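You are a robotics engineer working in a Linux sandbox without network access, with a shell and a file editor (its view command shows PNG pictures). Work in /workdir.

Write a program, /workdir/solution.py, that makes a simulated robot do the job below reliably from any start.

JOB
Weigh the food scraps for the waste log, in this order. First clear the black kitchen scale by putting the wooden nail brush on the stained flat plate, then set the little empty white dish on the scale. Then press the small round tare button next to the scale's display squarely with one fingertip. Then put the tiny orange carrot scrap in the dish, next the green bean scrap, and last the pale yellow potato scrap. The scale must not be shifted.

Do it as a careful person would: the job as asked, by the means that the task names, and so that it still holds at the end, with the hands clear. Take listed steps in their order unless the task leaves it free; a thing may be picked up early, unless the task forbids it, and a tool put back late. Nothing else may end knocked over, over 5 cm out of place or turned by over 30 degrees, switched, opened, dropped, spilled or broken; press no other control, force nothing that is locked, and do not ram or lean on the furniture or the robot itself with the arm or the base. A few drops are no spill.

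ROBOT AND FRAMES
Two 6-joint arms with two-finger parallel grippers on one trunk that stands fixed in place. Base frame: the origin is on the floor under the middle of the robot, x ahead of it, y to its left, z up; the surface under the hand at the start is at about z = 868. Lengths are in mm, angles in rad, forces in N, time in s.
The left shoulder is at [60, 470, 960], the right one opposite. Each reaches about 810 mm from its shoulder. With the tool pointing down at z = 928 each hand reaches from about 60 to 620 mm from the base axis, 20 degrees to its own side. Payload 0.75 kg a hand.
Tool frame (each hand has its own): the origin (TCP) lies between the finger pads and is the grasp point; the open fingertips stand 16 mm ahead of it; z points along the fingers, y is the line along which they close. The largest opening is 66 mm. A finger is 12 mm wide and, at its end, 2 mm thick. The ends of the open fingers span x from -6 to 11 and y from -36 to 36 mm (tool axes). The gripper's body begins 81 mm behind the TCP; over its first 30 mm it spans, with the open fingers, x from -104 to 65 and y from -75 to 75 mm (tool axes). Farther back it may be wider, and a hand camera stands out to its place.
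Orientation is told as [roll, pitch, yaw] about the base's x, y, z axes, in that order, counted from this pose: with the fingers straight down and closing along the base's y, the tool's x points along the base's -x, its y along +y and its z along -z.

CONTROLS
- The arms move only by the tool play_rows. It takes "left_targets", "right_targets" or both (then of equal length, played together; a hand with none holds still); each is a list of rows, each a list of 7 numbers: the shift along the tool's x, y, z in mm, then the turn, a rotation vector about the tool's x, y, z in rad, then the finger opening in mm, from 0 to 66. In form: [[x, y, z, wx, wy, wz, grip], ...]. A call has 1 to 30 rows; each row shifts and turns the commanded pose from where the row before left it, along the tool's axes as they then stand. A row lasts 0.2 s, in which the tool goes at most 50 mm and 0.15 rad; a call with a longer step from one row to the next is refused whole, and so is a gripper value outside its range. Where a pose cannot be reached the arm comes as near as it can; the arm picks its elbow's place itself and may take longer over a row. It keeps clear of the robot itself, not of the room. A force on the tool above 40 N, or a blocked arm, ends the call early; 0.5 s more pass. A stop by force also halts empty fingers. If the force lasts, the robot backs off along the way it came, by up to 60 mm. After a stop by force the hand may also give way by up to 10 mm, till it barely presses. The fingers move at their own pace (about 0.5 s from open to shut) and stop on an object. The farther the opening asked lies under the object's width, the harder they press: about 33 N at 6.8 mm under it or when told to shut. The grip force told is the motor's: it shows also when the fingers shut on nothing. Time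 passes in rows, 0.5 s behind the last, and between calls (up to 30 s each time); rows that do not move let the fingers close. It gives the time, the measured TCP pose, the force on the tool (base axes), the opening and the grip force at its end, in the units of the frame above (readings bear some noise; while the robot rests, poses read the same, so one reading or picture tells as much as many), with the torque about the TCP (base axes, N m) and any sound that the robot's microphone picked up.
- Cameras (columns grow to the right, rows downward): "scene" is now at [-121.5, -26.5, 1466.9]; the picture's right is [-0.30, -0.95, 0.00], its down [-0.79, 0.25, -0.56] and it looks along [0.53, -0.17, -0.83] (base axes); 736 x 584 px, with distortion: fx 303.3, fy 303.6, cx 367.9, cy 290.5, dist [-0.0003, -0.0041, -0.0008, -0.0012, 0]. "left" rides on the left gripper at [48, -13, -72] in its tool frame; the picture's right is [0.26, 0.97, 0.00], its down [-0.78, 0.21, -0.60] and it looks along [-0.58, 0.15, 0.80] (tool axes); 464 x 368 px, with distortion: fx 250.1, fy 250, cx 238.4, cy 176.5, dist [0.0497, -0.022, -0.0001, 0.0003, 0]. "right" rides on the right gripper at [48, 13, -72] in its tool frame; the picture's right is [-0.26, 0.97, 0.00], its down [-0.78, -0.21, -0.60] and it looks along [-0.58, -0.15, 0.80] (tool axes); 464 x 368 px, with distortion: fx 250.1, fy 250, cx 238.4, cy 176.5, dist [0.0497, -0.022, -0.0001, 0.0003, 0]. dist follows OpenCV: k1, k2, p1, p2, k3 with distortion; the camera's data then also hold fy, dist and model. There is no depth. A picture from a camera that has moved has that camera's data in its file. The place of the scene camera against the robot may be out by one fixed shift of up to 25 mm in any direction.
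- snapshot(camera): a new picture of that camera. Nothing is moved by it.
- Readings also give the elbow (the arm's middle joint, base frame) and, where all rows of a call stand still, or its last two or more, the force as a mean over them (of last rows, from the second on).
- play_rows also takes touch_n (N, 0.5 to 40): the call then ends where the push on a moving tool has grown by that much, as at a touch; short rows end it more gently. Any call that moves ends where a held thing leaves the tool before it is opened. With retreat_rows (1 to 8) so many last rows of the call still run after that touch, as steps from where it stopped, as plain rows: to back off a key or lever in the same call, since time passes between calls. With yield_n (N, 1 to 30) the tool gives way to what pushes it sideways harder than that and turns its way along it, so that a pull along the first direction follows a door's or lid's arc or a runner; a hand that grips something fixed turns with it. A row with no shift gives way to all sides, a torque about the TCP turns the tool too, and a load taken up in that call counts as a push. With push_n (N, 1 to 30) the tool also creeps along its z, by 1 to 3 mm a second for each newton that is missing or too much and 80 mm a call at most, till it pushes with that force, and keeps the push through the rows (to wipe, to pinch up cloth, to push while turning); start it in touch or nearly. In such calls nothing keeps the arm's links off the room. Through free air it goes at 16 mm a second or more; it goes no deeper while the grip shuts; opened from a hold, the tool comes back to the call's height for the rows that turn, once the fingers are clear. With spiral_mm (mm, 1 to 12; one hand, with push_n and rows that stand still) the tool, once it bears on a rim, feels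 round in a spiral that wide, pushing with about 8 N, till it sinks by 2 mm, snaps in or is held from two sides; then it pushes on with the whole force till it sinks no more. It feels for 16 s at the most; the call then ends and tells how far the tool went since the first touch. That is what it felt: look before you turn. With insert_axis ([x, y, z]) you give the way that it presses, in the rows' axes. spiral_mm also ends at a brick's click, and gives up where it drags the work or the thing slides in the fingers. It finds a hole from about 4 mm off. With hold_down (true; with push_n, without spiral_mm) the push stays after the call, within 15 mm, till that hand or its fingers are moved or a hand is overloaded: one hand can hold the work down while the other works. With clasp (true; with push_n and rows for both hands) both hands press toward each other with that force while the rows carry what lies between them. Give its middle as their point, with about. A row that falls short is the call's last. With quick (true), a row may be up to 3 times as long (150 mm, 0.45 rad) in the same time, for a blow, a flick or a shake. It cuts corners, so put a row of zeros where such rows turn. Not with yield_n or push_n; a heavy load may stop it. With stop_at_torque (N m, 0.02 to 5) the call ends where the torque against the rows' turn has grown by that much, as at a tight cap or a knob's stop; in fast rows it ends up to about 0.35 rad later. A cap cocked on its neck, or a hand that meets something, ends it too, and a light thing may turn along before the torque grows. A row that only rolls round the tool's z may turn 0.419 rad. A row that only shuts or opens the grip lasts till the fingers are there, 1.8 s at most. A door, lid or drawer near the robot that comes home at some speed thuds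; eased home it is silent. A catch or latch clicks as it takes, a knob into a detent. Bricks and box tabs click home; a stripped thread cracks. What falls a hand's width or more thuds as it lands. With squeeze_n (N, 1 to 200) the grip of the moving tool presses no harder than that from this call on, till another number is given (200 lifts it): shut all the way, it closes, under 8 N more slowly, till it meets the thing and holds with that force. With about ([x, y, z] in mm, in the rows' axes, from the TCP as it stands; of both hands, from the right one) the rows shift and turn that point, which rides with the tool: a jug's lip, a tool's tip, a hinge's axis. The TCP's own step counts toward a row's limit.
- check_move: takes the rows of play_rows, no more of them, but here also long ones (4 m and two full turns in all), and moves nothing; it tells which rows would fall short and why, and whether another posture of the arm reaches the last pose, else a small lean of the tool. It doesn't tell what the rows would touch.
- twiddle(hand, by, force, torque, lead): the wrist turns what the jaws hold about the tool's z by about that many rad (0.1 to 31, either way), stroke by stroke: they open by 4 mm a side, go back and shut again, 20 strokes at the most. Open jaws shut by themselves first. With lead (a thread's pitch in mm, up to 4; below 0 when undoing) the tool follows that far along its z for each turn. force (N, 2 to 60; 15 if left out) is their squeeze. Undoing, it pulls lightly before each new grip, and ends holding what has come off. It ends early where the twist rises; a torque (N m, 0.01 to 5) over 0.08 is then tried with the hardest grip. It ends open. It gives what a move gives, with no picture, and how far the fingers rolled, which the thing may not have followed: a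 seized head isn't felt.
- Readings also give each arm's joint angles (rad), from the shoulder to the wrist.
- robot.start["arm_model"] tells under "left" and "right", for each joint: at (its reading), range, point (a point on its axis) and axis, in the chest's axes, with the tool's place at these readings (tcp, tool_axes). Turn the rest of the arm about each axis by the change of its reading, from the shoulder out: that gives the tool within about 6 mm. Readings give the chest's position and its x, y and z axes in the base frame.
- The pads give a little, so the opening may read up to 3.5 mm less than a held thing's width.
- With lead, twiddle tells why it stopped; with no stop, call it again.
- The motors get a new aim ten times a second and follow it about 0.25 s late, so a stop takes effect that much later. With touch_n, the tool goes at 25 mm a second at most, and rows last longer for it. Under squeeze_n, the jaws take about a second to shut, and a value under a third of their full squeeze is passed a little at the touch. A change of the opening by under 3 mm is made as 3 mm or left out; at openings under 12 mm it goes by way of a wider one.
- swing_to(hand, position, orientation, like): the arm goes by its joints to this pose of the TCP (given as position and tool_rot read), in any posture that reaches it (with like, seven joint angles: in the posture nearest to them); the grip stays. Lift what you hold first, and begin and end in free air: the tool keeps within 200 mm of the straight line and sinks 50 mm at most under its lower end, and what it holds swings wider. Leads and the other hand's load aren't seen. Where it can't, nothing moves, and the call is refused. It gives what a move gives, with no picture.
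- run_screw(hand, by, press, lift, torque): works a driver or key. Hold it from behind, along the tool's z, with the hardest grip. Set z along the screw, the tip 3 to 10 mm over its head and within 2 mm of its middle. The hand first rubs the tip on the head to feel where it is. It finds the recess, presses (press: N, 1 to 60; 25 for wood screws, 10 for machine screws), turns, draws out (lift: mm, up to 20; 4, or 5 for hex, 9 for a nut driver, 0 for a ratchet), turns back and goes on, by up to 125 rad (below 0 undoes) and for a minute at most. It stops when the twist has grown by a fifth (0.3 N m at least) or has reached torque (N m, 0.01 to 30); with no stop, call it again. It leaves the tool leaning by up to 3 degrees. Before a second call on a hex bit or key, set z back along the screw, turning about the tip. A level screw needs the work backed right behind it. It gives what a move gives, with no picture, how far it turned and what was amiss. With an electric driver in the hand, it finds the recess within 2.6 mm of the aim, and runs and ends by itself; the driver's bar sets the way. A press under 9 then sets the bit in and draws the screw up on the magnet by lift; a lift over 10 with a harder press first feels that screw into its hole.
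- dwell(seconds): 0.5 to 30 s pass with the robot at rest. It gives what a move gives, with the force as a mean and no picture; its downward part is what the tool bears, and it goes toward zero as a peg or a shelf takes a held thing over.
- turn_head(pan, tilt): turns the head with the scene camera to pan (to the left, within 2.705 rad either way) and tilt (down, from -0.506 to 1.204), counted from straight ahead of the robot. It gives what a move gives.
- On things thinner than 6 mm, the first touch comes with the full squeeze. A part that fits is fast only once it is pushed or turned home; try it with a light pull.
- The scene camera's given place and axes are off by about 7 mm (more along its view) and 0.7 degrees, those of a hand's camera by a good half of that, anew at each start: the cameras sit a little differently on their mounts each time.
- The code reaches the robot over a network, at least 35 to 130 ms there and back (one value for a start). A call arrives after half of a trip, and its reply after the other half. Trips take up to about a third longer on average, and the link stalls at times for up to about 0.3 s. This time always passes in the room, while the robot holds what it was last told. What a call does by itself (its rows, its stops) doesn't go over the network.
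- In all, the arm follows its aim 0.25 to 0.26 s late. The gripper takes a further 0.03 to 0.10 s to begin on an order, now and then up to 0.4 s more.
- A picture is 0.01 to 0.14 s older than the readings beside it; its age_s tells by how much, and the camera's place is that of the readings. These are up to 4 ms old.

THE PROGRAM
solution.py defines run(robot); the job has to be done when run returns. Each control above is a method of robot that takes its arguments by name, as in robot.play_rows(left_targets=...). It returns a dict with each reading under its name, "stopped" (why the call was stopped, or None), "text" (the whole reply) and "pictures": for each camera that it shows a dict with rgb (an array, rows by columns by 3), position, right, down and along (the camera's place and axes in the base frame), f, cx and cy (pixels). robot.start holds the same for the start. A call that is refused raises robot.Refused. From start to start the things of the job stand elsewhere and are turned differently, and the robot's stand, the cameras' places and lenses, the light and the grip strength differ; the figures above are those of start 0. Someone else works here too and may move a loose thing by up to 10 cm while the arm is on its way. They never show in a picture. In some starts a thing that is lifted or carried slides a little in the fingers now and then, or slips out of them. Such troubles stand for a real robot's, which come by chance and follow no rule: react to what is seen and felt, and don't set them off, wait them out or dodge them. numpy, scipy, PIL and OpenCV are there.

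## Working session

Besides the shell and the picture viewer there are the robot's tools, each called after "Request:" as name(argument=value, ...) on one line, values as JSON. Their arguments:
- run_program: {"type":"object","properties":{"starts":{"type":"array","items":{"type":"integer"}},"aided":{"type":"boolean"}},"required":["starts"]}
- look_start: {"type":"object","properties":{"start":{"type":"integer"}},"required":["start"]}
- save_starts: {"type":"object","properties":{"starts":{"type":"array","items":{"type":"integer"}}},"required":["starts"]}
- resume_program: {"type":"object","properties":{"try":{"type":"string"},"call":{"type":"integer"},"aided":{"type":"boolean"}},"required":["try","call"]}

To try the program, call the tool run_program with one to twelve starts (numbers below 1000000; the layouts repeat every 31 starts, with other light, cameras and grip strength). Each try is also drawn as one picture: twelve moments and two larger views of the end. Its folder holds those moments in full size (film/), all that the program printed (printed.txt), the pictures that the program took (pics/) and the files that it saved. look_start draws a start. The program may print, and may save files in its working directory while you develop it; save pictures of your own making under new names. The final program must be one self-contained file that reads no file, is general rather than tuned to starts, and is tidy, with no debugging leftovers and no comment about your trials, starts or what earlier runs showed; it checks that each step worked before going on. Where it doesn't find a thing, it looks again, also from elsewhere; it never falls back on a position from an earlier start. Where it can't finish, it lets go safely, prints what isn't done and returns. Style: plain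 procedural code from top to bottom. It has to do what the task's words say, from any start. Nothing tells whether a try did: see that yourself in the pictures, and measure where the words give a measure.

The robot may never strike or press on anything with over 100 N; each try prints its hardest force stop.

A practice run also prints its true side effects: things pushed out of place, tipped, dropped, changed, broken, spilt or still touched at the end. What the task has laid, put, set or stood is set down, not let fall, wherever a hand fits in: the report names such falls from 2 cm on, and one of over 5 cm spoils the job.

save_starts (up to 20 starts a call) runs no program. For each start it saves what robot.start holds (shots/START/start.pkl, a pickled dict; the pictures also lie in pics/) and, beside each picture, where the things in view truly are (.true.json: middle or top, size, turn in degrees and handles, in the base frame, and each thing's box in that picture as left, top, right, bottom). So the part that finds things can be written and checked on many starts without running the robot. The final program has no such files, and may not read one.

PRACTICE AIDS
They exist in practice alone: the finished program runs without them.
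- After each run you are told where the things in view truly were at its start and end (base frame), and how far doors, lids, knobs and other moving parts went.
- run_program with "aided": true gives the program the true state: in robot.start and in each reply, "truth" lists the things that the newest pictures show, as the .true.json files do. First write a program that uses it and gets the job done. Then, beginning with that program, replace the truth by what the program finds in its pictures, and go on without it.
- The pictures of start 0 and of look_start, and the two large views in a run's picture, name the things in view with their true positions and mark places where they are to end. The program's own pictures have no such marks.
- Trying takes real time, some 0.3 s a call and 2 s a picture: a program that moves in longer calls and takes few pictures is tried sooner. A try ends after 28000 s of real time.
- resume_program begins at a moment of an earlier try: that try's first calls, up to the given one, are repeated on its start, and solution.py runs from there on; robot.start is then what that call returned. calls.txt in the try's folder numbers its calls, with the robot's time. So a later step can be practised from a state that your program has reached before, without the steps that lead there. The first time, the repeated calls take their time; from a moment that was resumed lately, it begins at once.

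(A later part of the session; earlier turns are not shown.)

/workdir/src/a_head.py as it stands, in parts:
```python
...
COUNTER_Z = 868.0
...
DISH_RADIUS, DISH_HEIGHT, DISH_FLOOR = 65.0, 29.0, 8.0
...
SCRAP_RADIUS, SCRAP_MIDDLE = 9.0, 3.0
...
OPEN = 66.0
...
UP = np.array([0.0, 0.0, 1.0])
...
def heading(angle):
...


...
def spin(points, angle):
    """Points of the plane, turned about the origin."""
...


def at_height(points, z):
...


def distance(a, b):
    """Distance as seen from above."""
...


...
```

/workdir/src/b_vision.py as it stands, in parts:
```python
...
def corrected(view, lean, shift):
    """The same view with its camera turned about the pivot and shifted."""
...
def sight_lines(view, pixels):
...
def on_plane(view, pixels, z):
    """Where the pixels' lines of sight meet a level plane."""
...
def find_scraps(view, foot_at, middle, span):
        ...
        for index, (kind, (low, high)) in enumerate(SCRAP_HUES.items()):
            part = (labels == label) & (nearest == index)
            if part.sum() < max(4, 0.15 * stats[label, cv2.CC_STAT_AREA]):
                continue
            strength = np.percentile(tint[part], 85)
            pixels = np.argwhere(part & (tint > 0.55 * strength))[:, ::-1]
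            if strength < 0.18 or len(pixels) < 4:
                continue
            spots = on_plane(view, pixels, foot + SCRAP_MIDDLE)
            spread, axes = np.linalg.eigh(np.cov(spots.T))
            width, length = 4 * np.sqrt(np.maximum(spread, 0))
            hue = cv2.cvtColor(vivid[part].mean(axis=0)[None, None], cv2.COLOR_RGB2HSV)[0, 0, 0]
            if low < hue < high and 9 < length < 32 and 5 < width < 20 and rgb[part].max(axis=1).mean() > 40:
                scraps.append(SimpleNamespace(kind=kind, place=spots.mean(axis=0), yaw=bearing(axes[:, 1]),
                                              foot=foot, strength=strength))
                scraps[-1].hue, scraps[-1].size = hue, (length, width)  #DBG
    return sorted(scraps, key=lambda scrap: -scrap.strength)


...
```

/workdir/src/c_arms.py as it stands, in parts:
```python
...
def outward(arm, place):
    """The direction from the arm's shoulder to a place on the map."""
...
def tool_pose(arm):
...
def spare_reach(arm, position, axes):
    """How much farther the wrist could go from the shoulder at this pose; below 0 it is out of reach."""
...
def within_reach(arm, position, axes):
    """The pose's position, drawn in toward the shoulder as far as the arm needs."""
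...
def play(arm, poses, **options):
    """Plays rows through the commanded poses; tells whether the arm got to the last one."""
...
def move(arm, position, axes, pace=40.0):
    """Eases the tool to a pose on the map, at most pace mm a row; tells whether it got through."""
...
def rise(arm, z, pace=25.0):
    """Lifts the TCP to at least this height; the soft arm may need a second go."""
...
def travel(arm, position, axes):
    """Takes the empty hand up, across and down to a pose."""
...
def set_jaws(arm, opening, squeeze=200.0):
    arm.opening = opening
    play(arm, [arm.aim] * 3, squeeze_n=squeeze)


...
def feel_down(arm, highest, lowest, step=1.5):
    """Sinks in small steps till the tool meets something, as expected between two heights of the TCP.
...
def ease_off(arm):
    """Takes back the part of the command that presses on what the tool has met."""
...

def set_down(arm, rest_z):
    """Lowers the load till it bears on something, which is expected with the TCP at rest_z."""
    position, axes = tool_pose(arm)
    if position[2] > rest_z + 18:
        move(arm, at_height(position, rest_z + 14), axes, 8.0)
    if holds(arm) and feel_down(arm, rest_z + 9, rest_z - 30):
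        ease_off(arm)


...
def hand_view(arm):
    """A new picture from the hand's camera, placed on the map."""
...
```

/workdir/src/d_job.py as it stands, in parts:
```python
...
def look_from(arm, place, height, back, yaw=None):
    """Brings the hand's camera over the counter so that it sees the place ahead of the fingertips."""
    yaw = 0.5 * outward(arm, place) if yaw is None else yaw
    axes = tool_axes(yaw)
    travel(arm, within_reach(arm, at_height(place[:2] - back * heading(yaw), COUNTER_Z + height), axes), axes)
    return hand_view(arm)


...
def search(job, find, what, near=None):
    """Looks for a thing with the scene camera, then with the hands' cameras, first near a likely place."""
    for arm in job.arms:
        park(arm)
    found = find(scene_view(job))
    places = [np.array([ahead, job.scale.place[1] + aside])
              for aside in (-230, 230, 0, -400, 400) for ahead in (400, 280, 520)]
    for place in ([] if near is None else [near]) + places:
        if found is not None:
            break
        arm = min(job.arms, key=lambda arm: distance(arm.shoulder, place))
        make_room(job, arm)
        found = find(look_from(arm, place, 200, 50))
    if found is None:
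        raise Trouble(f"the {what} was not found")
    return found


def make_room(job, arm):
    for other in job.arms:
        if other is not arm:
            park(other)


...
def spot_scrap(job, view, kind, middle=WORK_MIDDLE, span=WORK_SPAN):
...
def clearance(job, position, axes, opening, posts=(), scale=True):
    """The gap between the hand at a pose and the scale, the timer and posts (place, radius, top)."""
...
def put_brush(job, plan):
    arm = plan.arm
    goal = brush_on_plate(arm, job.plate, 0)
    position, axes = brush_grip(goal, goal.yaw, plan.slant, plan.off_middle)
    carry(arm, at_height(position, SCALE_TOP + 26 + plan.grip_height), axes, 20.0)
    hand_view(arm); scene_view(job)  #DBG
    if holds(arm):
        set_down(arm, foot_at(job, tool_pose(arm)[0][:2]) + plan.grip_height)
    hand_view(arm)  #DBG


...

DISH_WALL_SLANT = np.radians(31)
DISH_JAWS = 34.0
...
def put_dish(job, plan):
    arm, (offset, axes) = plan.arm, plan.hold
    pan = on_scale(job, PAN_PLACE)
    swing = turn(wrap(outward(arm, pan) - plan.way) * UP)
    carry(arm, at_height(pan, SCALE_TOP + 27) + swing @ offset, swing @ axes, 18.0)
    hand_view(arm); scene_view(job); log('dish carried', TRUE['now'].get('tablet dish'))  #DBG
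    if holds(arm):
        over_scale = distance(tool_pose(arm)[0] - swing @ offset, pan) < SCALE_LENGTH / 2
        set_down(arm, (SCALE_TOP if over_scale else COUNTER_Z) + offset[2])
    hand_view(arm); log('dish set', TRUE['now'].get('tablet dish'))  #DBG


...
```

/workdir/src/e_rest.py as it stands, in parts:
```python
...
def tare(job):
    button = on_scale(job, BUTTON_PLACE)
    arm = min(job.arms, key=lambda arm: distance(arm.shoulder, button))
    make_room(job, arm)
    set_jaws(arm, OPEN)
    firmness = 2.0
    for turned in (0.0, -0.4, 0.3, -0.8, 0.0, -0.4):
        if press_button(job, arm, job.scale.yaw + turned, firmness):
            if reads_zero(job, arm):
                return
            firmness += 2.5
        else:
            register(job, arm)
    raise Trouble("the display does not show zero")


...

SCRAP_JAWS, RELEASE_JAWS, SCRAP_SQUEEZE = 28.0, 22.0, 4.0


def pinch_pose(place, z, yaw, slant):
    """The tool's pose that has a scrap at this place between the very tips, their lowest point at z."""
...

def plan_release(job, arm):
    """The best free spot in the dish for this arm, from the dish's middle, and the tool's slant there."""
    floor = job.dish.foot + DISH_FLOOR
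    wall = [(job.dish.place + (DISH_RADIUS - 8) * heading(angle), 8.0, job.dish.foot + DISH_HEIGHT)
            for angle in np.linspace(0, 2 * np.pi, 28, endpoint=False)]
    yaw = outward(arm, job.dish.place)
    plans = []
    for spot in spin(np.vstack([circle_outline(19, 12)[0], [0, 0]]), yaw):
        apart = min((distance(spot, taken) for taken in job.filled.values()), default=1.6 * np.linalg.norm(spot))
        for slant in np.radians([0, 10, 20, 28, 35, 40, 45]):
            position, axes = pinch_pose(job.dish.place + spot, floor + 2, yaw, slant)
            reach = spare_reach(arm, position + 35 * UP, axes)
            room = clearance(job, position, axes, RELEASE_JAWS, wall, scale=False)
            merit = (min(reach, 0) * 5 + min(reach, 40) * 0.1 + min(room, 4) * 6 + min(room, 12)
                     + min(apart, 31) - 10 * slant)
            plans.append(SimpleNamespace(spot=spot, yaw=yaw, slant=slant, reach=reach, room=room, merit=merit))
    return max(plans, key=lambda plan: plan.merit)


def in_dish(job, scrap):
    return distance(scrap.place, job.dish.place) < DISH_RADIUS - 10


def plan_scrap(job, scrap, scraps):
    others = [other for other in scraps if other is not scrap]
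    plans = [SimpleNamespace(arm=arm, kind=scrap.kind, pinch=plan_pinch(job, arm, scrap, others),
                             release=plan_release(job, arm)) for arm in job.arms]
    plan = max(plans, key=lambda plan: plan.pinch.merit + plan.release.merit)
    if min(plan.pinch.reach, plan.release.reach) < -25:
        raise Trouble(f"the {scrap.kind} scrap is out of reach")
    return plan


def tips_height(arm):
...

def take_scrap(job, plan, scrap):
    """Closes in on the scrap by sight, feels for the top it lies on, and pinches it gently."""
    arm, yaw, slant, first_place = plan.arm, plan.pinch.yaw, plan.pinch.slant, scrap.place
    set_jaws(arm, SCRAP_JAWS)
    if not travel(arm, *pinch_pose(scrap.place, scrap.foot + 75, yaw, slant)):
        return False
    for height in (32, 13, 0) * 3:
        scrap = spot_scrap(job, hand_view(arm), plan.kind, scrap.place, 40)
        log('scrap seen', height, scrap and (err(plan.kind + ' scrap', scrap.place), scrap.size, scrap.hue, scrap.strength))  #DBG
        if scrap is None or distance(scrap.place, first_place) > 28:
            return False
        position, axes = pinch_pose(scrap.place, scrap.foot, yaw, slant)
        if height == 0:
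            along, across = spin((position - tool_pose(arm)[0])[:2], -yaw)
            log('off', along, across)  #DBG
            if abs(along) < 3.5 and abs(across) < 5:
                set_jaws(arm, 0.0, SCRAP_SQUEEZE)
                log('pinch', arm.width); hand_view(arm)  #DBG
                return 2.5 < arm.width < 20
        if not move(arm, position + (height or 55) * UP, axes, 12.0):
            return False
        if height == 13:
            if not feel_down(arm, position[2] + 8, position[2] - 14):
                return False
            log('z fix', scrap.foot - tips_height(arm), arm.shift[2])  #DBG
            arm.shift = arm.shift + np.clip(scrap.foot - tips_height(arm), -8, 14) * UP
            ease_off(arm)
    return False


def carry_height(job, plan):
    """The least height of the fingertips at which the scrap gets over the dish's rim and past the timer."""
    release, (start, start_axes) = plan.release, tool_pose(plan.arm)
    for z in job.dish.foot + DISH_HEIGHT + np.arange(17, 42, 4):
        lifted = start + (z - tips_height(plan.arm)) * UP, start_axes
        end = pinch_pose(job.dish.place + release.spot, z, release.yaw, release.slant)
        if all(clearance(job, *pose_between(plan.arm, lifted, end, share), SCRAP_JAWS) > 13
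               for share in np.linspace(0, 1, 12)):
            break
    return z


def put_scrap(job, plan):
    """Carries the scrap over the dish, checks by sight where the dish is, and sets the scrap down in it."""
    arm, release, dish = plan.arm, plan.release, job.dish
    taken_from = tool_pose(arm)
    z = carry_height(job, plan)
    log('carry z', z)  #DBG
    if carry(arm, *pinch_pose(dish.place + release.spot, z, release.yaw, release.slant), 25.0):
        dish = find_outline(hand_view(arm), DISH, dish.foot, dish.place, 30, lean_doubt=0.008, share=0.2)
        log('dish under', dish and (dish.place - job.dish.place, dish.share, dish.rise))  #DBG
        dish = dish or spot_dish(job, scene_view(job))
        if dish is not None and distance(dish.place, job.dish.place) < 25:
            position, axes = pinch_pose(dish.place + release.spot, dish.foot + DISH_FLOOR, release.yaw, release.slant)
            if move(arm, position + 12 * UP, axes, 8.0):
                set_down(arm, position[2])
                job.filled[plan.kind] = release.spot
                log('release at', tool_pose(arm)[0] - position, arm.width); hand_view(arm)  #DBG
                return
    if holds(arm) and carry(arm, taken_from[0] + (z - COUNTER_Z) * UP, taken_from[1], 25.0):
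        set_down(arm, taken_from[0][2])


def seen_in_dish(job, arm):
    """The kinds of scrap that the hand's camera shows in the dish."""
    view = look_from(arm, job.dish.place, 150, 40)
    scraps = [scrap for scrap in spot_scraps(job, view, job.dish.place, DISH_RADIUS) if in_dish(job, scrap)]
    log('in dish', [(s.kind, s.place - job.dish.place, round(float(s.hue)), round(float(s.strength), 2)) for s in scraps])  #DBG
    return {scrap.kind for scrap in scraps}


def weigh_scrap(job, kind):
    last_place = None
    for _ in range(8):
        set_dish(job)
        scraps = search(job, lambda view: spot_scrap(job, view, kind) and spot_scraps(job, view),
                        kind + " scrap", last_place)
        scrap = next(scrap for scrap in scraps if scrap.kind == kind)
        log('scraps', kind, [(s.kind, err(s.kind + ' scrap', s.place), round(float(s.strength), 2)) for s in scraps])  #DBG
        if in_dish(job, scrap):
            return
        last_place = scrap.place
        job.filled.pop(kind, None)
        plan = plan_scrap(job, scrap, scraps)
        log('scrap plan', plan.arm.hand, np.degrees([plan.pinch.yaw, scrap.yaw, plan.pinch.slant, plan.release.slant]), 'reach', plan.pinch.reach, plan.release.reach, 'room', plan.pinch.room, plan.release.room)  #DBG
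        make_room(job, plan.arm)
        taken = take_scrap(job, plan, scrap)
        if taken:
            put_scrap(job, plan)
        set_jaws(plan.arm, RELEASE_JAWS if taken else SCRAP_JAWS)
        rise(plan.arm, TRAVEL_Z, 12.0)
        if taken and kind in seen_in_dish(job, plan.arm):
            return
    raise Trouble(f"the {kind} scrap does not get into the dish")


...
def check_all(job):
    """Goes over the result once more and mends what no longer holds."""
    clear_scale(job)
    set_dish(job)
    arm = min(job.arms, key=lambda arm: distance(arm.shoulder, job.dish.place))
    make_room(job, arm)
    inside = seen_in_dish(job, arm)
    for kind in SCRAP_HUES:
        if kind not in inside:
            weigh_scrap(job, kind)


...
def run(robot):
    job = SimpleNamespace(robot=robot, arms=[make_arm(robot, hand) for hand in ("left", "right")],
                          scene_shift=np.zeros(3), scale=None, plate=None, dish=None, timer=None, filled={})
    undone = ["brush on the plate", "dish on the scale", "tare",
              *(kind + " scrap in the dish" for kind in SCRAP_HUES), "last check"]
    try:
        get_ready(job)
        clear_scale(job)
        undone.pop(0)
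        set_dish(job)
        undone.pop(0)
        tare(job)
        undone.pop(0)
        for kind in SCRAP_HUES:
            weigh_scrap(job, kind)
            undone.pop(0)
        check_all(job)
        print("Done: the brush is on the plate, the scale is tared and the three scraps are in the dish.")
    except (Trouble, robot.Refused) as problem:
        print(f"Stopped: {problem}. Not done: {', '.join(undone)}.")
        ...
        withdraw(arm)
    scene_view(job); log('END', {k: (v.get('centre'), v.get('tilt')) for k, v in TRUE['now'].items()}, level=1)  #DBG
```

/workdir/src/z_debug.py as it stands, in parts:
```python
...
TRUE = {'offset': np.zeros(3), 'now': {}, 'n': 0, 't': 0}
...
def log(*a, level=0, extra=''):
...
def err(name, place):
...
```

View /workdir/v/a.png

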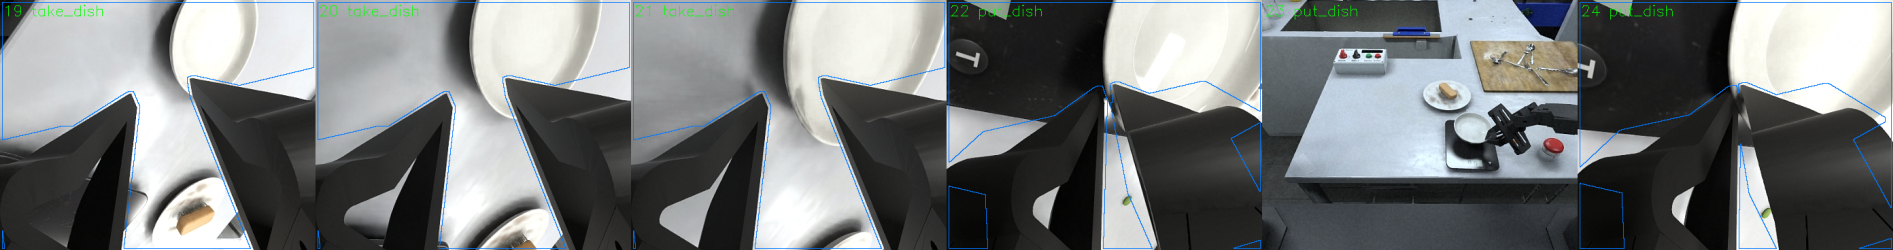

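```bash
cd /workdir && python3 - <<'E'
def sub(f,*pairs):
    s=open(f).read()
    for a,b in pairs:
        assert s.count(a)==1,(f,a,s.count(a))
        s=s.replace(a,b)
    open(f,'w').write(s)
def cut(f,a,b,new):
    s=open(f).read();i=s.index(a);j=s.index(b,i) if b else len(s)
    open(f,'w').write(s[:i]+new+s[j:])
open('ed.py','w').write('''def sub(f,*pairs):
    s=open(f).read()
    for a,b in pairs:
        assert s.count(a)==1,(f,a,s.count(a))
        s=s.replace(a,b)
    open(f,'w').write(s)
def cut(f,a,b,new):
    s=open(f).read();i=s.index(a);j=s.index(b,i) if b else len(s)
    open(f,'w').write(s[:i]+new+s[j:])
A,B,C,D,E=['src/'+n for n in ('a_head.py','b_vision.py','c_arms.py','d_job.py','e_rest.py')]
''')
from ed import *
sub(B,('''            spots = on_plane(view, pixels, foot + SCRAP_MIDDLE)
            spread, axes = np.linalg.eigh(np.cov(spots.T))
            width, length = 4 * np.sqrt(np.maximum(spread, 0))
''','''            spots = on_plane(view, pixels, foot + SCRAP_MIDDLE)
            lines = sight_lines(view, pixels)
            facing = lines / np.linalg.norm(lines, axis=1, keepdims=True) * pixel * view.focal[0]
            width, length = 4 * np.sqrt(np.abs(np.linalg.eigvalsh(np.cov(facing.T))[1:]))
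            axes = np.linalg.eigh(np.cov(spots.T))[1]
'''),("9 < length < 32 and 5 < width < 20","7 < length < 27 and 3.5 < width < 17"))
sub(C,('''def set_down(arm, rest_z):
    """Lowers the load till it bears on something, which is expected with the TCP at rest_z."""''','''def set_down(arm, rest_z, leeway):
    """Lowers the load till it bears on something, which is expected with the TCP at rest_z."""'''),
("feel_down(arm, rest_z + 9, rest_z - 30)","feel_down(arm, rest_z + 9, rest_z - leeway)"),
('''    arm.opening = opening
    play(arm, [arm.aim] * 3, squeeze_n=squeeze)''','''    if opening != arm.opening:
        arm.opening = opening
        play(arm, [arm.aim] * 3, squeeze_n=squeeze)'''))
sub(D,("+ plan.grip_height)\n    hand_view(arm)  #DBG","+ plan.grip_height, 25)\n    hand_view(arm)  #DBG"),
("else COUNTER_Z) + offset[2])","else COUNTER_Z) + offset[2], 3)"),("SCALE_TOP + 27) + swing","SCALE_TOP + 32) + swing"),
("np.radians(31)","np.radians(27)"),
("    travel(arm, within_reach(arm, at_height(place[:2] - back * heading(yaw), COUNTER_Z + height), axes), axes)\n","    travel(arm, within_reach(arm, at_height(place[:2] - back * heading(yaw), COUNTER_Z + height), axes), axes)\n    set_jaws(arm, OPEN)\n"))
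cut(E,'def plan_release(','def in_dish(','''def plan_release(job, arm, kind):
    """The scrap's own spot in the dish, counted from the dish's middle, and the tool's best slant there."""
    wall = [(job.dish.place + (DISH_RADIUS - 8) * heading(angle), 8.0, job.dish.foot + DISH_HEIGHT)
            for angle in np.linspace(0, 2 * np.pi, 28, endpoint=False)]
    spot = 16 * heading(outward(nearest_arm(job, job.dish.place), job.dish.place) + SPOT_BEARINGS[kind])
    yaw = outward(arm, job.dish.place)
    plans = []
    for slant in np.radians([0, 10, 20, 28, 35, 40, 45]):
        position, axes = pinch_pose(job.dish.place + spot, job.dish.foot + DISH_FLOOR, yaw, slant)
        reach = spare_reach(arm, position + 35 * UP, axes)
        room = clearance(job, position, axes, RELEASE_JAWS, wall, scale=False)
        merit = min(reach, 0) * 5 + min(reach, 40) * 0.1 + min(room, 4) * 6 + min(room, 12) - 20 * slant
        plans.append(SimpleNamespace(spot=spot, yaw=yaw, slant=slant, reach=reach, room=room, merit=merit))
    return max(plans, key=lambda plan: plan.merit)


''')
cut(E,'def take_scrap(','def carry_height(','''def straddle_scrap(job, plan, scrap):
    """Closes in on the scrap by sight and feels for the top it lies on; returns the scrap as then seen."""
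    arm, yaw, slant = plan.arm, plan.pinch.yaw, plan.pinch.slant
    position, axes = pinch_pose(scrap.place, scrap.foot, yaw, slant)
    if not travel(arm, position + 13 * UP - 62 * axes[:, 2], axes):
        return None
    for back in (20, 0):
        view = hand_view(arm)
        seen = spot_scrap(job, view, plan.kind, scrap.place, 32)
        log('scrap seen', back, seen and (err(plan.kind + ' scrap', seen.place), seen.size, seen.hue, seen.strength))  #DBG
        if seen is None:
            return None
        position, axes = pinch_pose(seen.place, seen.foot, yaw, slant)
        if not move(arm, position + 13 * UP - back * axes[:, 2], axes, 12.0):
            return None
    if not feel_down(arm, position[2] + 8, position[2] - 14):
        return None
    height_fix = np.clip(seen.foot - tips_height(arm), -12, 14) * UP
    log('z fix', height_fix[2], arm.shift[2])  #DBG
    arm.shift = arm.shift + height_fix
    ease_off(arm)
    return spot_scrap(job, corrected(view, np.zeros(3), height_fix), plan.kind, seen.place, 32)


def take_scrap(job, plan, scrap):
    """Pinches the scrap gently once it lies between the fingertips; tells whether it is held."""
    arm, yaw, slant = plan.arm, plan.pinch.yaw, plan.pinch.slant
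    set_jaws(arm, SCRAP_JAWS)
    for _ in range(3):
        scrap = straddle_scrap(job, plan, scrap)
        close_up = scrap and spot_scrap(job, hand_view(arm), plan.kind, scrap.place, 25)
        if close_up is None:
            return False
        along, across = (spin((pinch_pose(seen.place, seen.foot, yaw, slant)[0] - tool_pose(arm)[0])[:2], -yaw)
                         for seen in (scrap, close_up))
        log('off', along, across, close_up.size)  #DBG
        if abs(along[0]) < 3.2 and abs(across[1]) < 5:
            set_jaws(arm, 0.0, SCRAP_SQUEEZE)
            log('pinch', arm.width); hand_view(arm)  #DBG
            return 2.5 < arm.width < 20
        rise(arm, tool_pose(arm)[0][2] + 16, 12.0)
    return False


''')
sub(E,("plan_release(job, arm)) for","plan_release(job, arm, scrap.kind)) for"),
("                set_down(arm, position[2])\n                job.filled[plan.kind] = release.spot\n","                set_down(arm, position[2], 10)\n"),
("set_down(arm, taken_from[0][2])","set_down(arm, taken_from[0][2], 10)"),
("        job.filled.pop(kind, None)\n",""),(", filled={}",""),
("RELEASE_JAWS, SCRAP_SQUEEZE = 28.0, 22.0, 4.0\n",'RELEASE_JAWS, SCRAP_SQUEEZE = 28.0, 22.0, 4.0\nSPOT_BEARINGS = {"carrot": np.pi / 3, "bean": -np.pi / 3, "potato": np.pi}\n'),
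("    arm = min(job.arms, key=lambda arm: distance(arm.shoulder, button))\n    make_room(job, arm)\n","    arm = nearest_arm(job, button)\n    make_room(job, arm)\n"),
("    arm = min(job.arms, key=lambda arm: distance(arm.shoulder, job.dish.place))\n","    arm = nearest_arm(job, job.dish.place)\n"),
("look_from(arm, job.dish.place, 150, 40)","look_from(arm, job.dish.place, 150, 28)"),
("round(float(s.strength), 2)) for s in scraps])  #DBG\n    return {","round(float(s.strength), 2)) for s in scraps], 'true', [np.subtract(TRUE['now'][s.kind + ' scrap']['centre'], TRUE['now']['tablet dish']['centre'])[:2] for s in scraps if s.kind + ' scrap' in TRUE['now']])  #DBG\n    return {"),
("log('release at', tool_pose(arm)[0] - position, arm.width)","log('release at', tool_pose(arm)[0] - position, arm.width, 'spot', release.spot)"))
sub(D,("        arm = min(job.arms, key=lambda arm: distance(arm.shoulder, place))\n","        arm = nearest_arm(job, place)\n"),
("def make_room(job, arm):","def nearest_arm(job, place):\n    return min(job.arms, key=lambda arm: distance(arm.shoulder, place))\n\n\ndef make_room(job, arm):"))
sub(E,("{k: (v.get('centre'), v.get('tilt')) for k, v in TRUE['now'].items()}","str({k: (v.get('centre'), v.get('tilt')) for k, v in TRUE['now'].items()})"))
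E
python3 t_scene.py | sed 's/.*|t /t /' | cut -d']' -f2- | tr '\n' ';'; python3 build.py
cat > brief.py <<'E'
import sys,glob,re
for d in sorted(sum([glob.glob(f'runs/{a}*') for a in sys.argv[1:]],[])):
    L=[l[2:].rstrip() for l in open(d+'/log.txt') if l[0]=='0']
    o=[]
    for l in L:
        l=re.sub(r' +',' ',l);n,t,r=l.split(' ',2)
        if r.startswith('play'):
            if 'heard' in r and 'stopped' not in r: o.append(n+' '+r[r.index('heard'):][:40])
            elif 'left the tool' in r: o.append(n+' SLIP z'+re.findall(r'\[(.*?)\]',r)[0].split()[2])
            else: o.append(n+' !!'+r[:200])
        elif ' None' in r or 'False' in r or 'CRASH' in r: o.append(n+' '+r[:40])
        elif r.startswith('brush plan'): o.append('BP'+r[10:].split(']')[0]+']')
        elif r.startswith('brush grip'): o.append('bg '+r.split()[2])
        elif r.startswith('dish plan'): o.append('DP '+r.split()[2])
        elif r.startswith(('dish carried','dish set')): o.append(r.split()[1]+' t'+(re.findall(r'tilt (\d+)',r) or ['?'])[0])
        elif r.startswith('scrap plan'): m=re.search(r'plan (\w+) \[(.*?)\].*room (\S+)',r);o.append('SP %s sl%s room %s'%(m[1][0],'/'.join(m[2].split()[2:]),m[3]))
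        elif r.startswith('off'): o.append('off '+' '.join(re.findall(r'\[.*?\]',r)[:2]))
        elif r.startswith('pinch'): o.append(r)
        elif r.startswith('text'): o.append(r)
        elif r.startswith('z fix'): o.append('zf '+r.split()[2])
        elif r.startswith('no touch') and 'left' not in r: o.append(n+' notouch')
    print(d[5:],' | '.join(o));print()
E
```

```text
 c24/0.45 b80/0.27 p43/0.26; c21/0.41 p42/0.29 b84/0.27; c24/0.53 b80/0.34 p43/0.31; c25/0.57 b77/0.39 p45/0.35; c23/0.47 p42/0.29 b81/0.26; c23/0.48 b80/0.31 p44/0.31; c21/0.44 p41/0.28 b83/0.23; c24/0.45 b83/0.27 p43/0.25; c22/0.55 b82/0.34 p43/0.32; c24/0.46 p43/0.32 b78/0.20; c23/0.44 b80/0.30; c21/0.45 p42/0.25 b83/0.24; c22/0.49 p43/0.33 b79/0.29; c24/0.51 b79/0.36 p44/0.32; c23/0.51 b80/0.28; c24/0.53 b79/0.34 p43/0.29; c22/0.51 p42/0.32 b81/0.31; c23/0.52 b81/0.37 p43/0.31; c22/0.41 b78/0.32 p43/0.27; c23/0.58 b81/0.38 p43/0.34; c24/0.49 b80/0.34 p43/0.29; c23/0.57 b79/0.32 p42/0.31; c23/0.53 b80/0.34 p43/0.31; c!![ 371. -308.]23/0.42 b80/0.27 p44/0.25; c24/0.53 b80/0.33; c22/0.37 b85/0.26 p41/0.24; c22/0.46 p44/0.29 b79/0.29; c23/0.48 b81/0.29 p42/0.29; c23/0.51 b80/0.36 p44/0.36; c22/0.38 b83/0.23 p42/0.21; c21/0.48 p41/0.28 b84/0.26; c23/0.48 p44/0.28 b79/0.27; c21/0.31 b83/0.24; c21/0.38 p44/0.25 b!![ 294. -291.]83/0.23; c23/0.51 b82/0.33 p43/0.32; c24/0.56 b79/0.36 p44/0.35; c25/0.58 b79/0.39 p44/0.34; c21/0.41 p42/0.26 b81/0.20; c24/0.51 b79/0.32 p43/0.27; c21/0.46 b79/0.31 p44/0.27;2.5285747051239014;
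```

Request:
run_program(starts=[26,3,12,14,25,29], aided=true)

```text
start 26: the program ran to its end; ended at 420 s after 322 calls; force stops 0; side effects: none; picture: runs/014_start26/film.png
truly, at the start (base frame, mm): nail brush middle [398.0, 209.0, 903.0], turned -90.0 degrees; used plate middle [632.0, 244.0, 878.0], turned -94.0 degrees; tablet dish middle [398.0, 389.0, 883.0], turned -13.0 degrees; kitchen scale pan top [398.0, 209.0, 886.0], turned -90.0 degrees; kitchen scale tare button middle [294.0, 154.0, 887.0], slid to -0.0 (shut 0.0, open 2.0); carrot scrap middle [378.0, 101.0, 871.0], turned 131.0 degrees; bean scrap middle [447.0, -83.0, 871.0], turned 39.0 degrees; potato scrap middle [454.0, -26.0, 871.0], turned 154.0 degrees; kitchen scale middle [380.0, 209.0, 877.0], turned -90.0 degrees; dial middle [340.0, -71.0, 916.0], turned to 0.0 degrees (shut 0.0, open 355.0); kitchen timer middle [340.0, -71.0, 885.0], turned -90.0 degrees; top bench drawer unit drawer middle [518.0, 350.0, 744.0], slid to 0.0 (shut 0.0, open 475.0)
truly, at the end (base frame, mm): nail brush middle [640.0, 247.0, 891.0], turned -23.0 degrees; used plate middle [632.0, 244.0, 878.0], turned -94.0 degrees; tablet dish middle [395.0, 212.0, 901.0], turned -34.0 degrees; kitchen scale pan top [398.0, 209.0, 886.0], turned -90.0 degrees; kitchen scale tare button middle [294.0, 154.0, 887.0], slid to -0.0 (shut 0.0, open 2.0); carrot scrap middle [404.0, 219.0, 897.0], turned 178.0 degrees; bean scrap middle [389.0, 201.0, 896.0], turned 133.0 degrees; potato scrap middle [379.0, 226.0, 897.0], turned 146.0 degrees; kitchen scale middle [380.0, 209.0, 877.0], turned -90.0 degrees
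truly, parts that move: kitchen scale tare button slides from 0 (shut) to 2 (open) mm: -0 at the start, -0 to 2 on the way, -0 at the end; dial turns from 0 (shut) to 355 (open) degrees: 0 at the start, 0 to 0 on the way, 0 at the end; top bench drawer unit drawer slides from 0 (shut) to 475 (open) mm: 0 at the start, 0 to 0 on the way, 0 at the end; second bench drawer unit drawer slides from 0 (shut) to 475 (open) mm: 0 at the start, 0 to 0 on the way, 0 at the end; red stop button slides from 0 (shut) to 4 (open) mm: -0 at the start, -0 to -0 on the way, -0 at the end; green wash button slides from 0 (shut) to 4 (open) mm: -0 at the start, -0 to -0 on the way, -0 at the end; belt switch turns from 0 (shut) to 50 (open) degrees: 0 at the start, 0 to 0 on the way, 0 at the end; main switch turns from 0 (shut) to 90 (open) degrees: 0 at the start, 0 to 0 on the way, 0 at the end
Done: the brush is on the plate, the scale is tared and the three scraps are in the dish.

start 3: the program ran to its end; ended at 361 s after 271 calls; force stops 0; side effects: none; picture: runs/014_start3/film.png
truly, at the start (base frame, mm): nail brush middle [348.0, 39.0, 903.0], turned -90.0 degrees; used plate middle [647.0, 54.0, 878.0], turned 19.0 degrees; tablet dish middle [346.0, 227.0, 883.0], turned 107.0 degrees; kitchen scale pan top [348.0, 39.0, 886.0], turned -90.0 degrees; kitchen scale tare button middle [244.0, -16.0, 887.0], slid to -0.0 (shut 0.0, open 2.0); carrot scrap middle [402.0, -182.0, 871.0], turned -167.0 degrees; bean scrap middle [315.0, -96.0, 871.0], turned -33.0 degrees; potato scrap middle [378.0, -250.0, 871.0], turned 54.0 degrees; kitchen scale middle [330.0, 39.0, 877.0], turned -90.0 degrees; dial middle [290.0, -241.0, 916.0], turned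 to 0.0 degrees (shut 0.0, open 355.0); kitchen timer middle [290.0, -241.0, 885.0], turned -90.0 degrees; top bench drawer unit drawer middle [468.0, 300.0, 744.0], slid to 0.0 (shut 0.0, open 475.0)
truly, at the end (base frame, mm): nail brush middle [641.0, 70.0, 891.0], turned -35.0 degrees; used plate middle [647.0, 54.0, 878.0], turned 19.0 degrees; tablet dish middle [344.0, 48.0, 901.0], turned 94.0 degrees; kitchen scale pan top [348.0, 39.0, 886.0], turned -90.0 degrees; kitchen scale tare button middle [244.0, -16.0, 887.0], slid to -0.0 (shut 0.0, open 2.0); carrot scrap middle [363.0, 55.0, 897.0], turned -128.0 degrees; bean scrap middle [340.0, 37.0, 897.0], turned 49.0 degrees; potato scrap middle [332.0, 70.0, 897.0], turned 79.0 degrees; kitchen scale middle [330.0, 39.0, 877.0], turned -90.0 degrees; dial middle [290.0, -241.0, 916.0], turned to 0.0 degrees (shut 0.0, open 355.0); kitchen timer middle [290.0, -241.0, 885.0], turned -90.0 degrees
truly, parts that move: kitchen scale tare button slides from 0 (shut) to 2 (open) mm: -0 at the start, -0 to 2 on the way, -0 at the end; dial turns from 0 (shut) to 355 (open) degrees: 0 at the start, 0 to 0 on the way, 0 at the end; top bench drawer unit drawer slides from 0 (shut) to 475 (open) mm: 0 at the start, 0 to 0 on the way, 0 at the end; second bench drawer unit drawer slides from 0 (shut) to 475 (open) mm: 0 at the start, 0 to 0 on the way, 0 at the end; red stop button slides from 0 (shut) to 4 (open) mm: -0 at the start, -0 to -0 on the way, -0 at the end; green wash button slides from 0 (shut) to 4 (open) mm: -0 at the start, -0 to -0 on the way, -0 at the end; left bench cupboard door turns from 0 (shut) to 108 (open) degrees: 0 at the start, 0 to 0 on the way, 0 at the end; right bench cupboard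 door turns from 0 (shut) to 108 (open) degrees: 0 at the start, 0 to 0 on the way, 0 at the end
Done: the brush is on the plate, the scale is tared and the three scraps are in the dish.

start 12: the program ran to its end; ended at 427 s after 316 calls; force stops 0; side effects: none; picture: runs/014_start12/film.png
truly, at the start (base frame, mm): nail brush middle [398.0, 52.0, 903.0], turned -90.0 degrees; used plate middle [651.0, 65.0, 878.0], turned 74.0 degrees; tablet dish middle [401.0, 289.0, 883.0], turned -74.0 degrees; kitchen scale pan top [398.0, 52.0, 886.0], turned -90.0 degrees; kitchen scale tare button middle [294.0, -3.0, 887.0], slid to -0.0 (shut 0.0, open 2.0); carrot scrap middle [337.0, -62.0, 871.0], turned 53.0 degrees; bean scrap middle [440.0, -203.0, 871.0], turned 93.0 degrees; potato scrap middle [461.0, -68.0, 871.0], turned 32.0 degrees; kitchen scale middle [380.0, 52.0, 877.0], turned -90.0 degrees; dial middle [340.0, -228.0, 916.0], turned to 0.0 degrees (shut 0.0, open 355.0); kitchen timer middle [340.0, -228.0, 885.0], turned -90.0 degrees; top bench drawer unit drawer middle [518.0, 200.0, 744.0], slid to 0.0 (shut 0.0, open 475.0)
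truly, at the end (base frame, mm): nail brush middle [641.0, 73.0, 891.0], turned -35.0 degrees; used plate middle [651.0, 65.0, 878.0], turned 74.0 degrees; tablet dish middle [388.0, 60.0, 901.0], turned -101.0 degrees; kitchen scale pan top [398.0, 52.0, 886.0], turned -90.0 degrees; kitchen scale tare button middle [294.0, -3.0, 887.0], slid to -0.0 (shut 0.0, open 2.0); carrot scrap middle [410.0, 52.0, 897.0], turned 32.0 degrees; bean scrap middle [390.0, 40.0, 897.0], turned 48.0 degrees; potato scrap middle [381.0, 62.0, 897.0], turned 70.0 degrees; kitchen scale middle [380.0, 52.0, 877.0], turned -90.0 degrees; dial middle [340.0, -228.0, 916.0], turned to 0.0 degrees (shut 0.0, open 355.0); kitchen timer middle [340.0, -228.0, 885.0], turned -90.0 degrees
truly, parts that move: kitchen scale tare button slides from 0 (shut) to 2 (open) mm: -0 at the start, -0 to 2 on the way, -0 at the end; dial turns from 0 (shut) to 355 (open) degrees: 0 at the start, 0 to 0 on the way, 0 at the end; top bench drawer unit drawer slides from 0 (shut) to 475 (open) mm: 0 at the start, 0 to 0 on the way, 0 at the end; second bench drawer unit drawer slides from 0 (shut) to 475 (open) mm: 0 at the start, 0 to 0 on the way, 0 at the end; red stop button slides from 0 (shut) to 4 (open) mm: -0 at the start, -0 to -0 on the way, -0 at the end; green wash button slides from 0 (shut) to 4 (open) mm: -0 at the start, -0 to -0 on the way, -0 at the end; belt switch turns from 0 (shut) to 50 (open) degrees: 0 at the start, 0 to 0 on the way, 0 at the end; left bench cupboard door turns from 0 (shut) to 108 (open) degrees: 0 at the start, 0 to 0 on the way, 0 at the end
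Done: the brush is on the plate, the scale is tared and the three scraps are in the dish.

start 14: the program ran to its end; ended at 979 s after 700 calls; force stops 0; side effects: carrot scrap was let fall 4 cm into its place; potato scrap was let fall 5 cm into its place; picture: runs/014_start14/film.png
truly, at the start (base frame, mm): nail brush middle [337.0, 56.0, 903.0], turned -86.0 degrees; used plate middle [550.0, 83.0, 878.0], turned -90.0 degrees; tablet dish middle [358.0, 293.0, 883.0], turned 27.0 degrees; kitchen scale pan top [337.0, 56.0, 886.0], turned -86.0 degrees; kitchen scale tare button middle [237.0, -6.0, 887.0], slid to -0.0 (shut 0.0, open 2.0); carrot scrap middle [209.0, -91.0, 871.0], turned 8.0 degrees; bean scrap middle [406.0, -188.0, 871.0], turned 133.0 degrees; potato scrap middle [345.0, -195.0, 871.0], turned 111.0 degrees; kitchen scale middle [319.0, 55.0, 877.0], turned -86.0 degrees; dial middle [290.0, -197.0, 916.0], turned to 0.0 degrees (shut 0.0, open 355.0); kitchen timer middle [290.0, -197.0, 885.0], turned -90.0 degrees; top bench drawer unit drawer middle [468.0, 200.0, 744.0], slid to 0.0 (shut 0.0, open 475.0)
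truly, at the end (base frame, mm): nail brush middle [555.0, 85.0, 891.0], turned -38.0 degrees; used plate middle [550.0, 83.0, 878.0], turned -90.0 degrees; tablet dish middle [331.0, 55.0, 901.0], turned -6.0 degrees; kitchen scale pan top [337.0, 56.0, 886.0], turned -86.0 degrees; kitchen scale tare button middle [237.0, -6.0, 887.0], slid to -0.0 (shut 0.0, open 2.0); carrot scrap middle [317.0, 34.0, 897.0], turned 90.0 degrees; bean scrap middle [322.0, 49.0, 897.0], turned -144.0 degrees; potato scrap middle [359.0, 51.0, 897.0], turned 69.0 degrees; kitchen scale middle [319.0, 55.0, 877.0], turned -86.0 degrees; dial middle [284.0, -197.0, 916.0], turned to 0.0 degrees (shut 0.0, open 355.0); kitchen timer middle [284.0, -197.0, 885.0], turned -92.0 degrees
truly, parts that move: kitchen scale tare button slides from 0 (shut) to 2 (open) mm: -0 at the start, -0 to 2 on the way, -0 at the end; dial turns from 0 (shut) to 355 (open) degrees: 0 at the start, 0 to 0 on the way, 0 at the end; top bench drawer unit drawer slides from 0 (shut) to 475 (open) mm: 0 at the start, 0 to 0 on the way, 0 at the end; second bench drawer unit drawer slides from 0 (shut) to 475 (open) mm: 0 at the start, 0 to 0 on the way, 0 at the end; red stop button slides from 0 (shut) to 4 (open) mm: -0 at the start, -0 to -0 on the way, -0 at the end; green wash button slides from 0 (shut) to 4 (open) mm: -0 at the start, -0 to -0 on the way, -0 at the end; belt switch turns from 0 (shut) to 50 (open) degrees: 0 at the start, 0 to 0 on the way, 0 at the end; left bench cupboard door turns from 0 (shut) to 108 (open) degrees: 0 at the start, 0 to 0 on the way, 0 at the end
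Done: the brush is on the plate, the scale is tared and the three scraps are in the dish.

start 25: the program ran to its end; ended at 402 s after 291 calls; force stops 0; side effects: none; picture: runs/014_start25/film.png
truly, at the start (base frame, mm): nail brush middle [395.0, -25.0, 903.0], turned -90.0 degrees; used plate middle [649.0, 67.0, 878.0], turned 67.0 degrees; tablet dish middle [400.0, 282.0, 883.0], turned 113.0 degrees; kitchen scale pan top [395.0, -25.0, 886.0], turned -90.0 degrees; kitchen scale tare button middle [291.0, -80.0, 887.0], slid to -0.0 (shut 0.0, open 2.0); carrot scrap middle [455.0, -277.0, 871.0], turned -160.0 degrees; bean scrap middle [427.0, -239.0, 871.0], turned -39.0 degrees; potato scrap middle [484.0, -200.0, 871.0], turned 79.0 degrees; kitchen scale middle [377.0, -25.0, 877.0], turned -90.0 degrees; dial middle [340.0, -294.0, 916.0], turned to 0.0 degrees (shut 0.0, open 355.0); kitchen timer middle [340.0, -294.0, 885.0], turned -90.0 degrees; top bench drawer unit drawer middle [518.0, 250.0, 744.0], slid to 0.0 (shut 0.0, open 475.0)
truly, at the end (base frame, mm): nail brush middle [633.0, 68.0, 891.0], turned -33.0 degrees; used plate middle [649.0, 67.0, 878.0], turned 67.0 degrees; tablet dish middle [392.0, -22.0, 901.0], turned 86.0 degrees; kitchen scale pan top [395.0, -25.0, 886.0], turned -90.0 degrees; kitchen scale tare button middle [291.0, -80.0, 887.0], slid to -0.0 (shut 0.0, open 2.0); carrot scrap middle [386.0, -7.0, 897.0], turned -117.0 degrees; kitchen scale middle [377.0, -25.0, 877.0], turned -90.0 degrees; dial middle [340.0, -294.0, 916.0], turned to 0.0 degrees (shut 0.0, open 355.0); kitchen timer middle [340.0, -294.0, 885.0], turned -90.0 degrees
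truly, parts that move: kitchen scale tare button slides from 0 (shut) to 2 (open) mm: -0 at the start, -0 to 2 on the way, -0 at the end; dial turns from 0 (shut) to 355 (open) degrees: 0 at the start, 0 to 0 on the way, 0 at the end; top bench drawer unit drawer slides from 0 (shut) to 475 (open) mm: 0 at the start, 0 to 0 on the way, 0 at the end; second bench drawer unit drawer slides from 0 (shut) to 475 (open) mm: 0 at the start, 0 to 0 on the way, 0 at the end; red stop button slides from 0 (shut) to 4 (open) mm: -0 at the start, -0 to -0 on the way, -0 at the end; green wash button slides from 0 (shut) to 4 (open) mm: -0 at the start, -0 to -0 on the way, -0 at the end; belt switch turns from 0 (shut) to 50 (open) degrees: 0 at the start, 0 to 0 on the way, 0 at the end; left bench cupboard door turns from 0 (shut) to 108 (open) degrees: 0 at the start, 0 to 0 on the way, 0 at the end
Done: the brush is on the plate, the scale is tared and the three scraps are in the dish.

start 29: the program ran to its end; ended at 371 s after 278 calls; force stops 0; side effects: none; picture: runs/014_start29/film.png
truly, at the start (base frame, mm): nail brush middle [415.0, -50.0, 903.0], turned -90.0 degrees; used plate middle [658.0, -48.0, 878.0], turned 84.0 degrees; tablet dish middle [491.0, 174.0, 883.0], turned -19.0 degrees; kitchen scale pan top [415.0, -50.0, 886.0], turned -90.0 degrees; kitchen scale tare button middle [311.0, -105.0, 887.0], slid to -0.0 (shut 0.0, open 2.0); carrot scrap middle [403.0, -261.0, 871.0], turned 5.0 degrees; bean scrap middle [368.0, -164.0, 871.0], turned 22.0 degrees; potato scrap middle [540.0, -296.0, 871.0], turned -152.0 degrees; kitchen scale middle [397.0, -50.0, 877.0], turned -90.0 degrees; dial middle [357.0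, -330.0, 916.0], turned to 0.0 degrees (shut 0.0, open 355.0); kitchen timer middle [357.0, -330.0, 885.0], turned -90.0 degrees
truly, at the end (base frame, mm): nail brush middle [634.0, -58.0, 891.0], turned -144.0 degrees; used plate middle [658.0, -48.0, 878.0], turned 84.0 degrees; tablet dish middle [414.0, -43.0, 901.0], turned -41.0 degrees; kitchen scale pan top [415.0, -50.0, 886.0], turned -90.0 degrees; kitchen scale tare button middle [311.0, -105.0, 887.0], slid to -0.0 (shut 0.0, open 2.0); bean scrap middle [435.0, -46.0, 897.0], turned -126.0 degrees; kitchen scale middle [397.0, -50.0, 877.0], turned -90.0 degrees; dial middle [357.0, -330.0, 916.0], turned to 0.0 degrees (shut 0.0, open 355.0); kitchen timer middle [357.0, -330.0, 885.0], turned -90.0 degrees
truly, parts that move: kitchen scale tare button slides from 0 (shut) to 2 (open) mm: -0 at the start, -0 to 2 on the way, -0 at the end; dial turns from 0 (shut) to 355 (open) degrees: 0 at the start, 0 to 0 on the way, 0 at the end; top bench drawer unit drawer slides from 0 (shut) to 475 (open) mm: 0 at the start, 0 to 0 on the way, 0 at the end; second bench drawer unit drawer slides from 0 (shut) to 475 (open) mm: 0 at the start, 0 to 0 on the way, 0 at the end; red stop button slides from 0 (shut) to 4 (open) mm: -0 at the start, -0 to -0 on the way, -0 at the end; left bench cupboard door turns from 0 (shut) to 108 (open) degrees: 0 at the start, 0 to 0 on the way, 0 at the end
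Done: the brush is on the plate, the scale is tared and the three scraps are in the dish.
```

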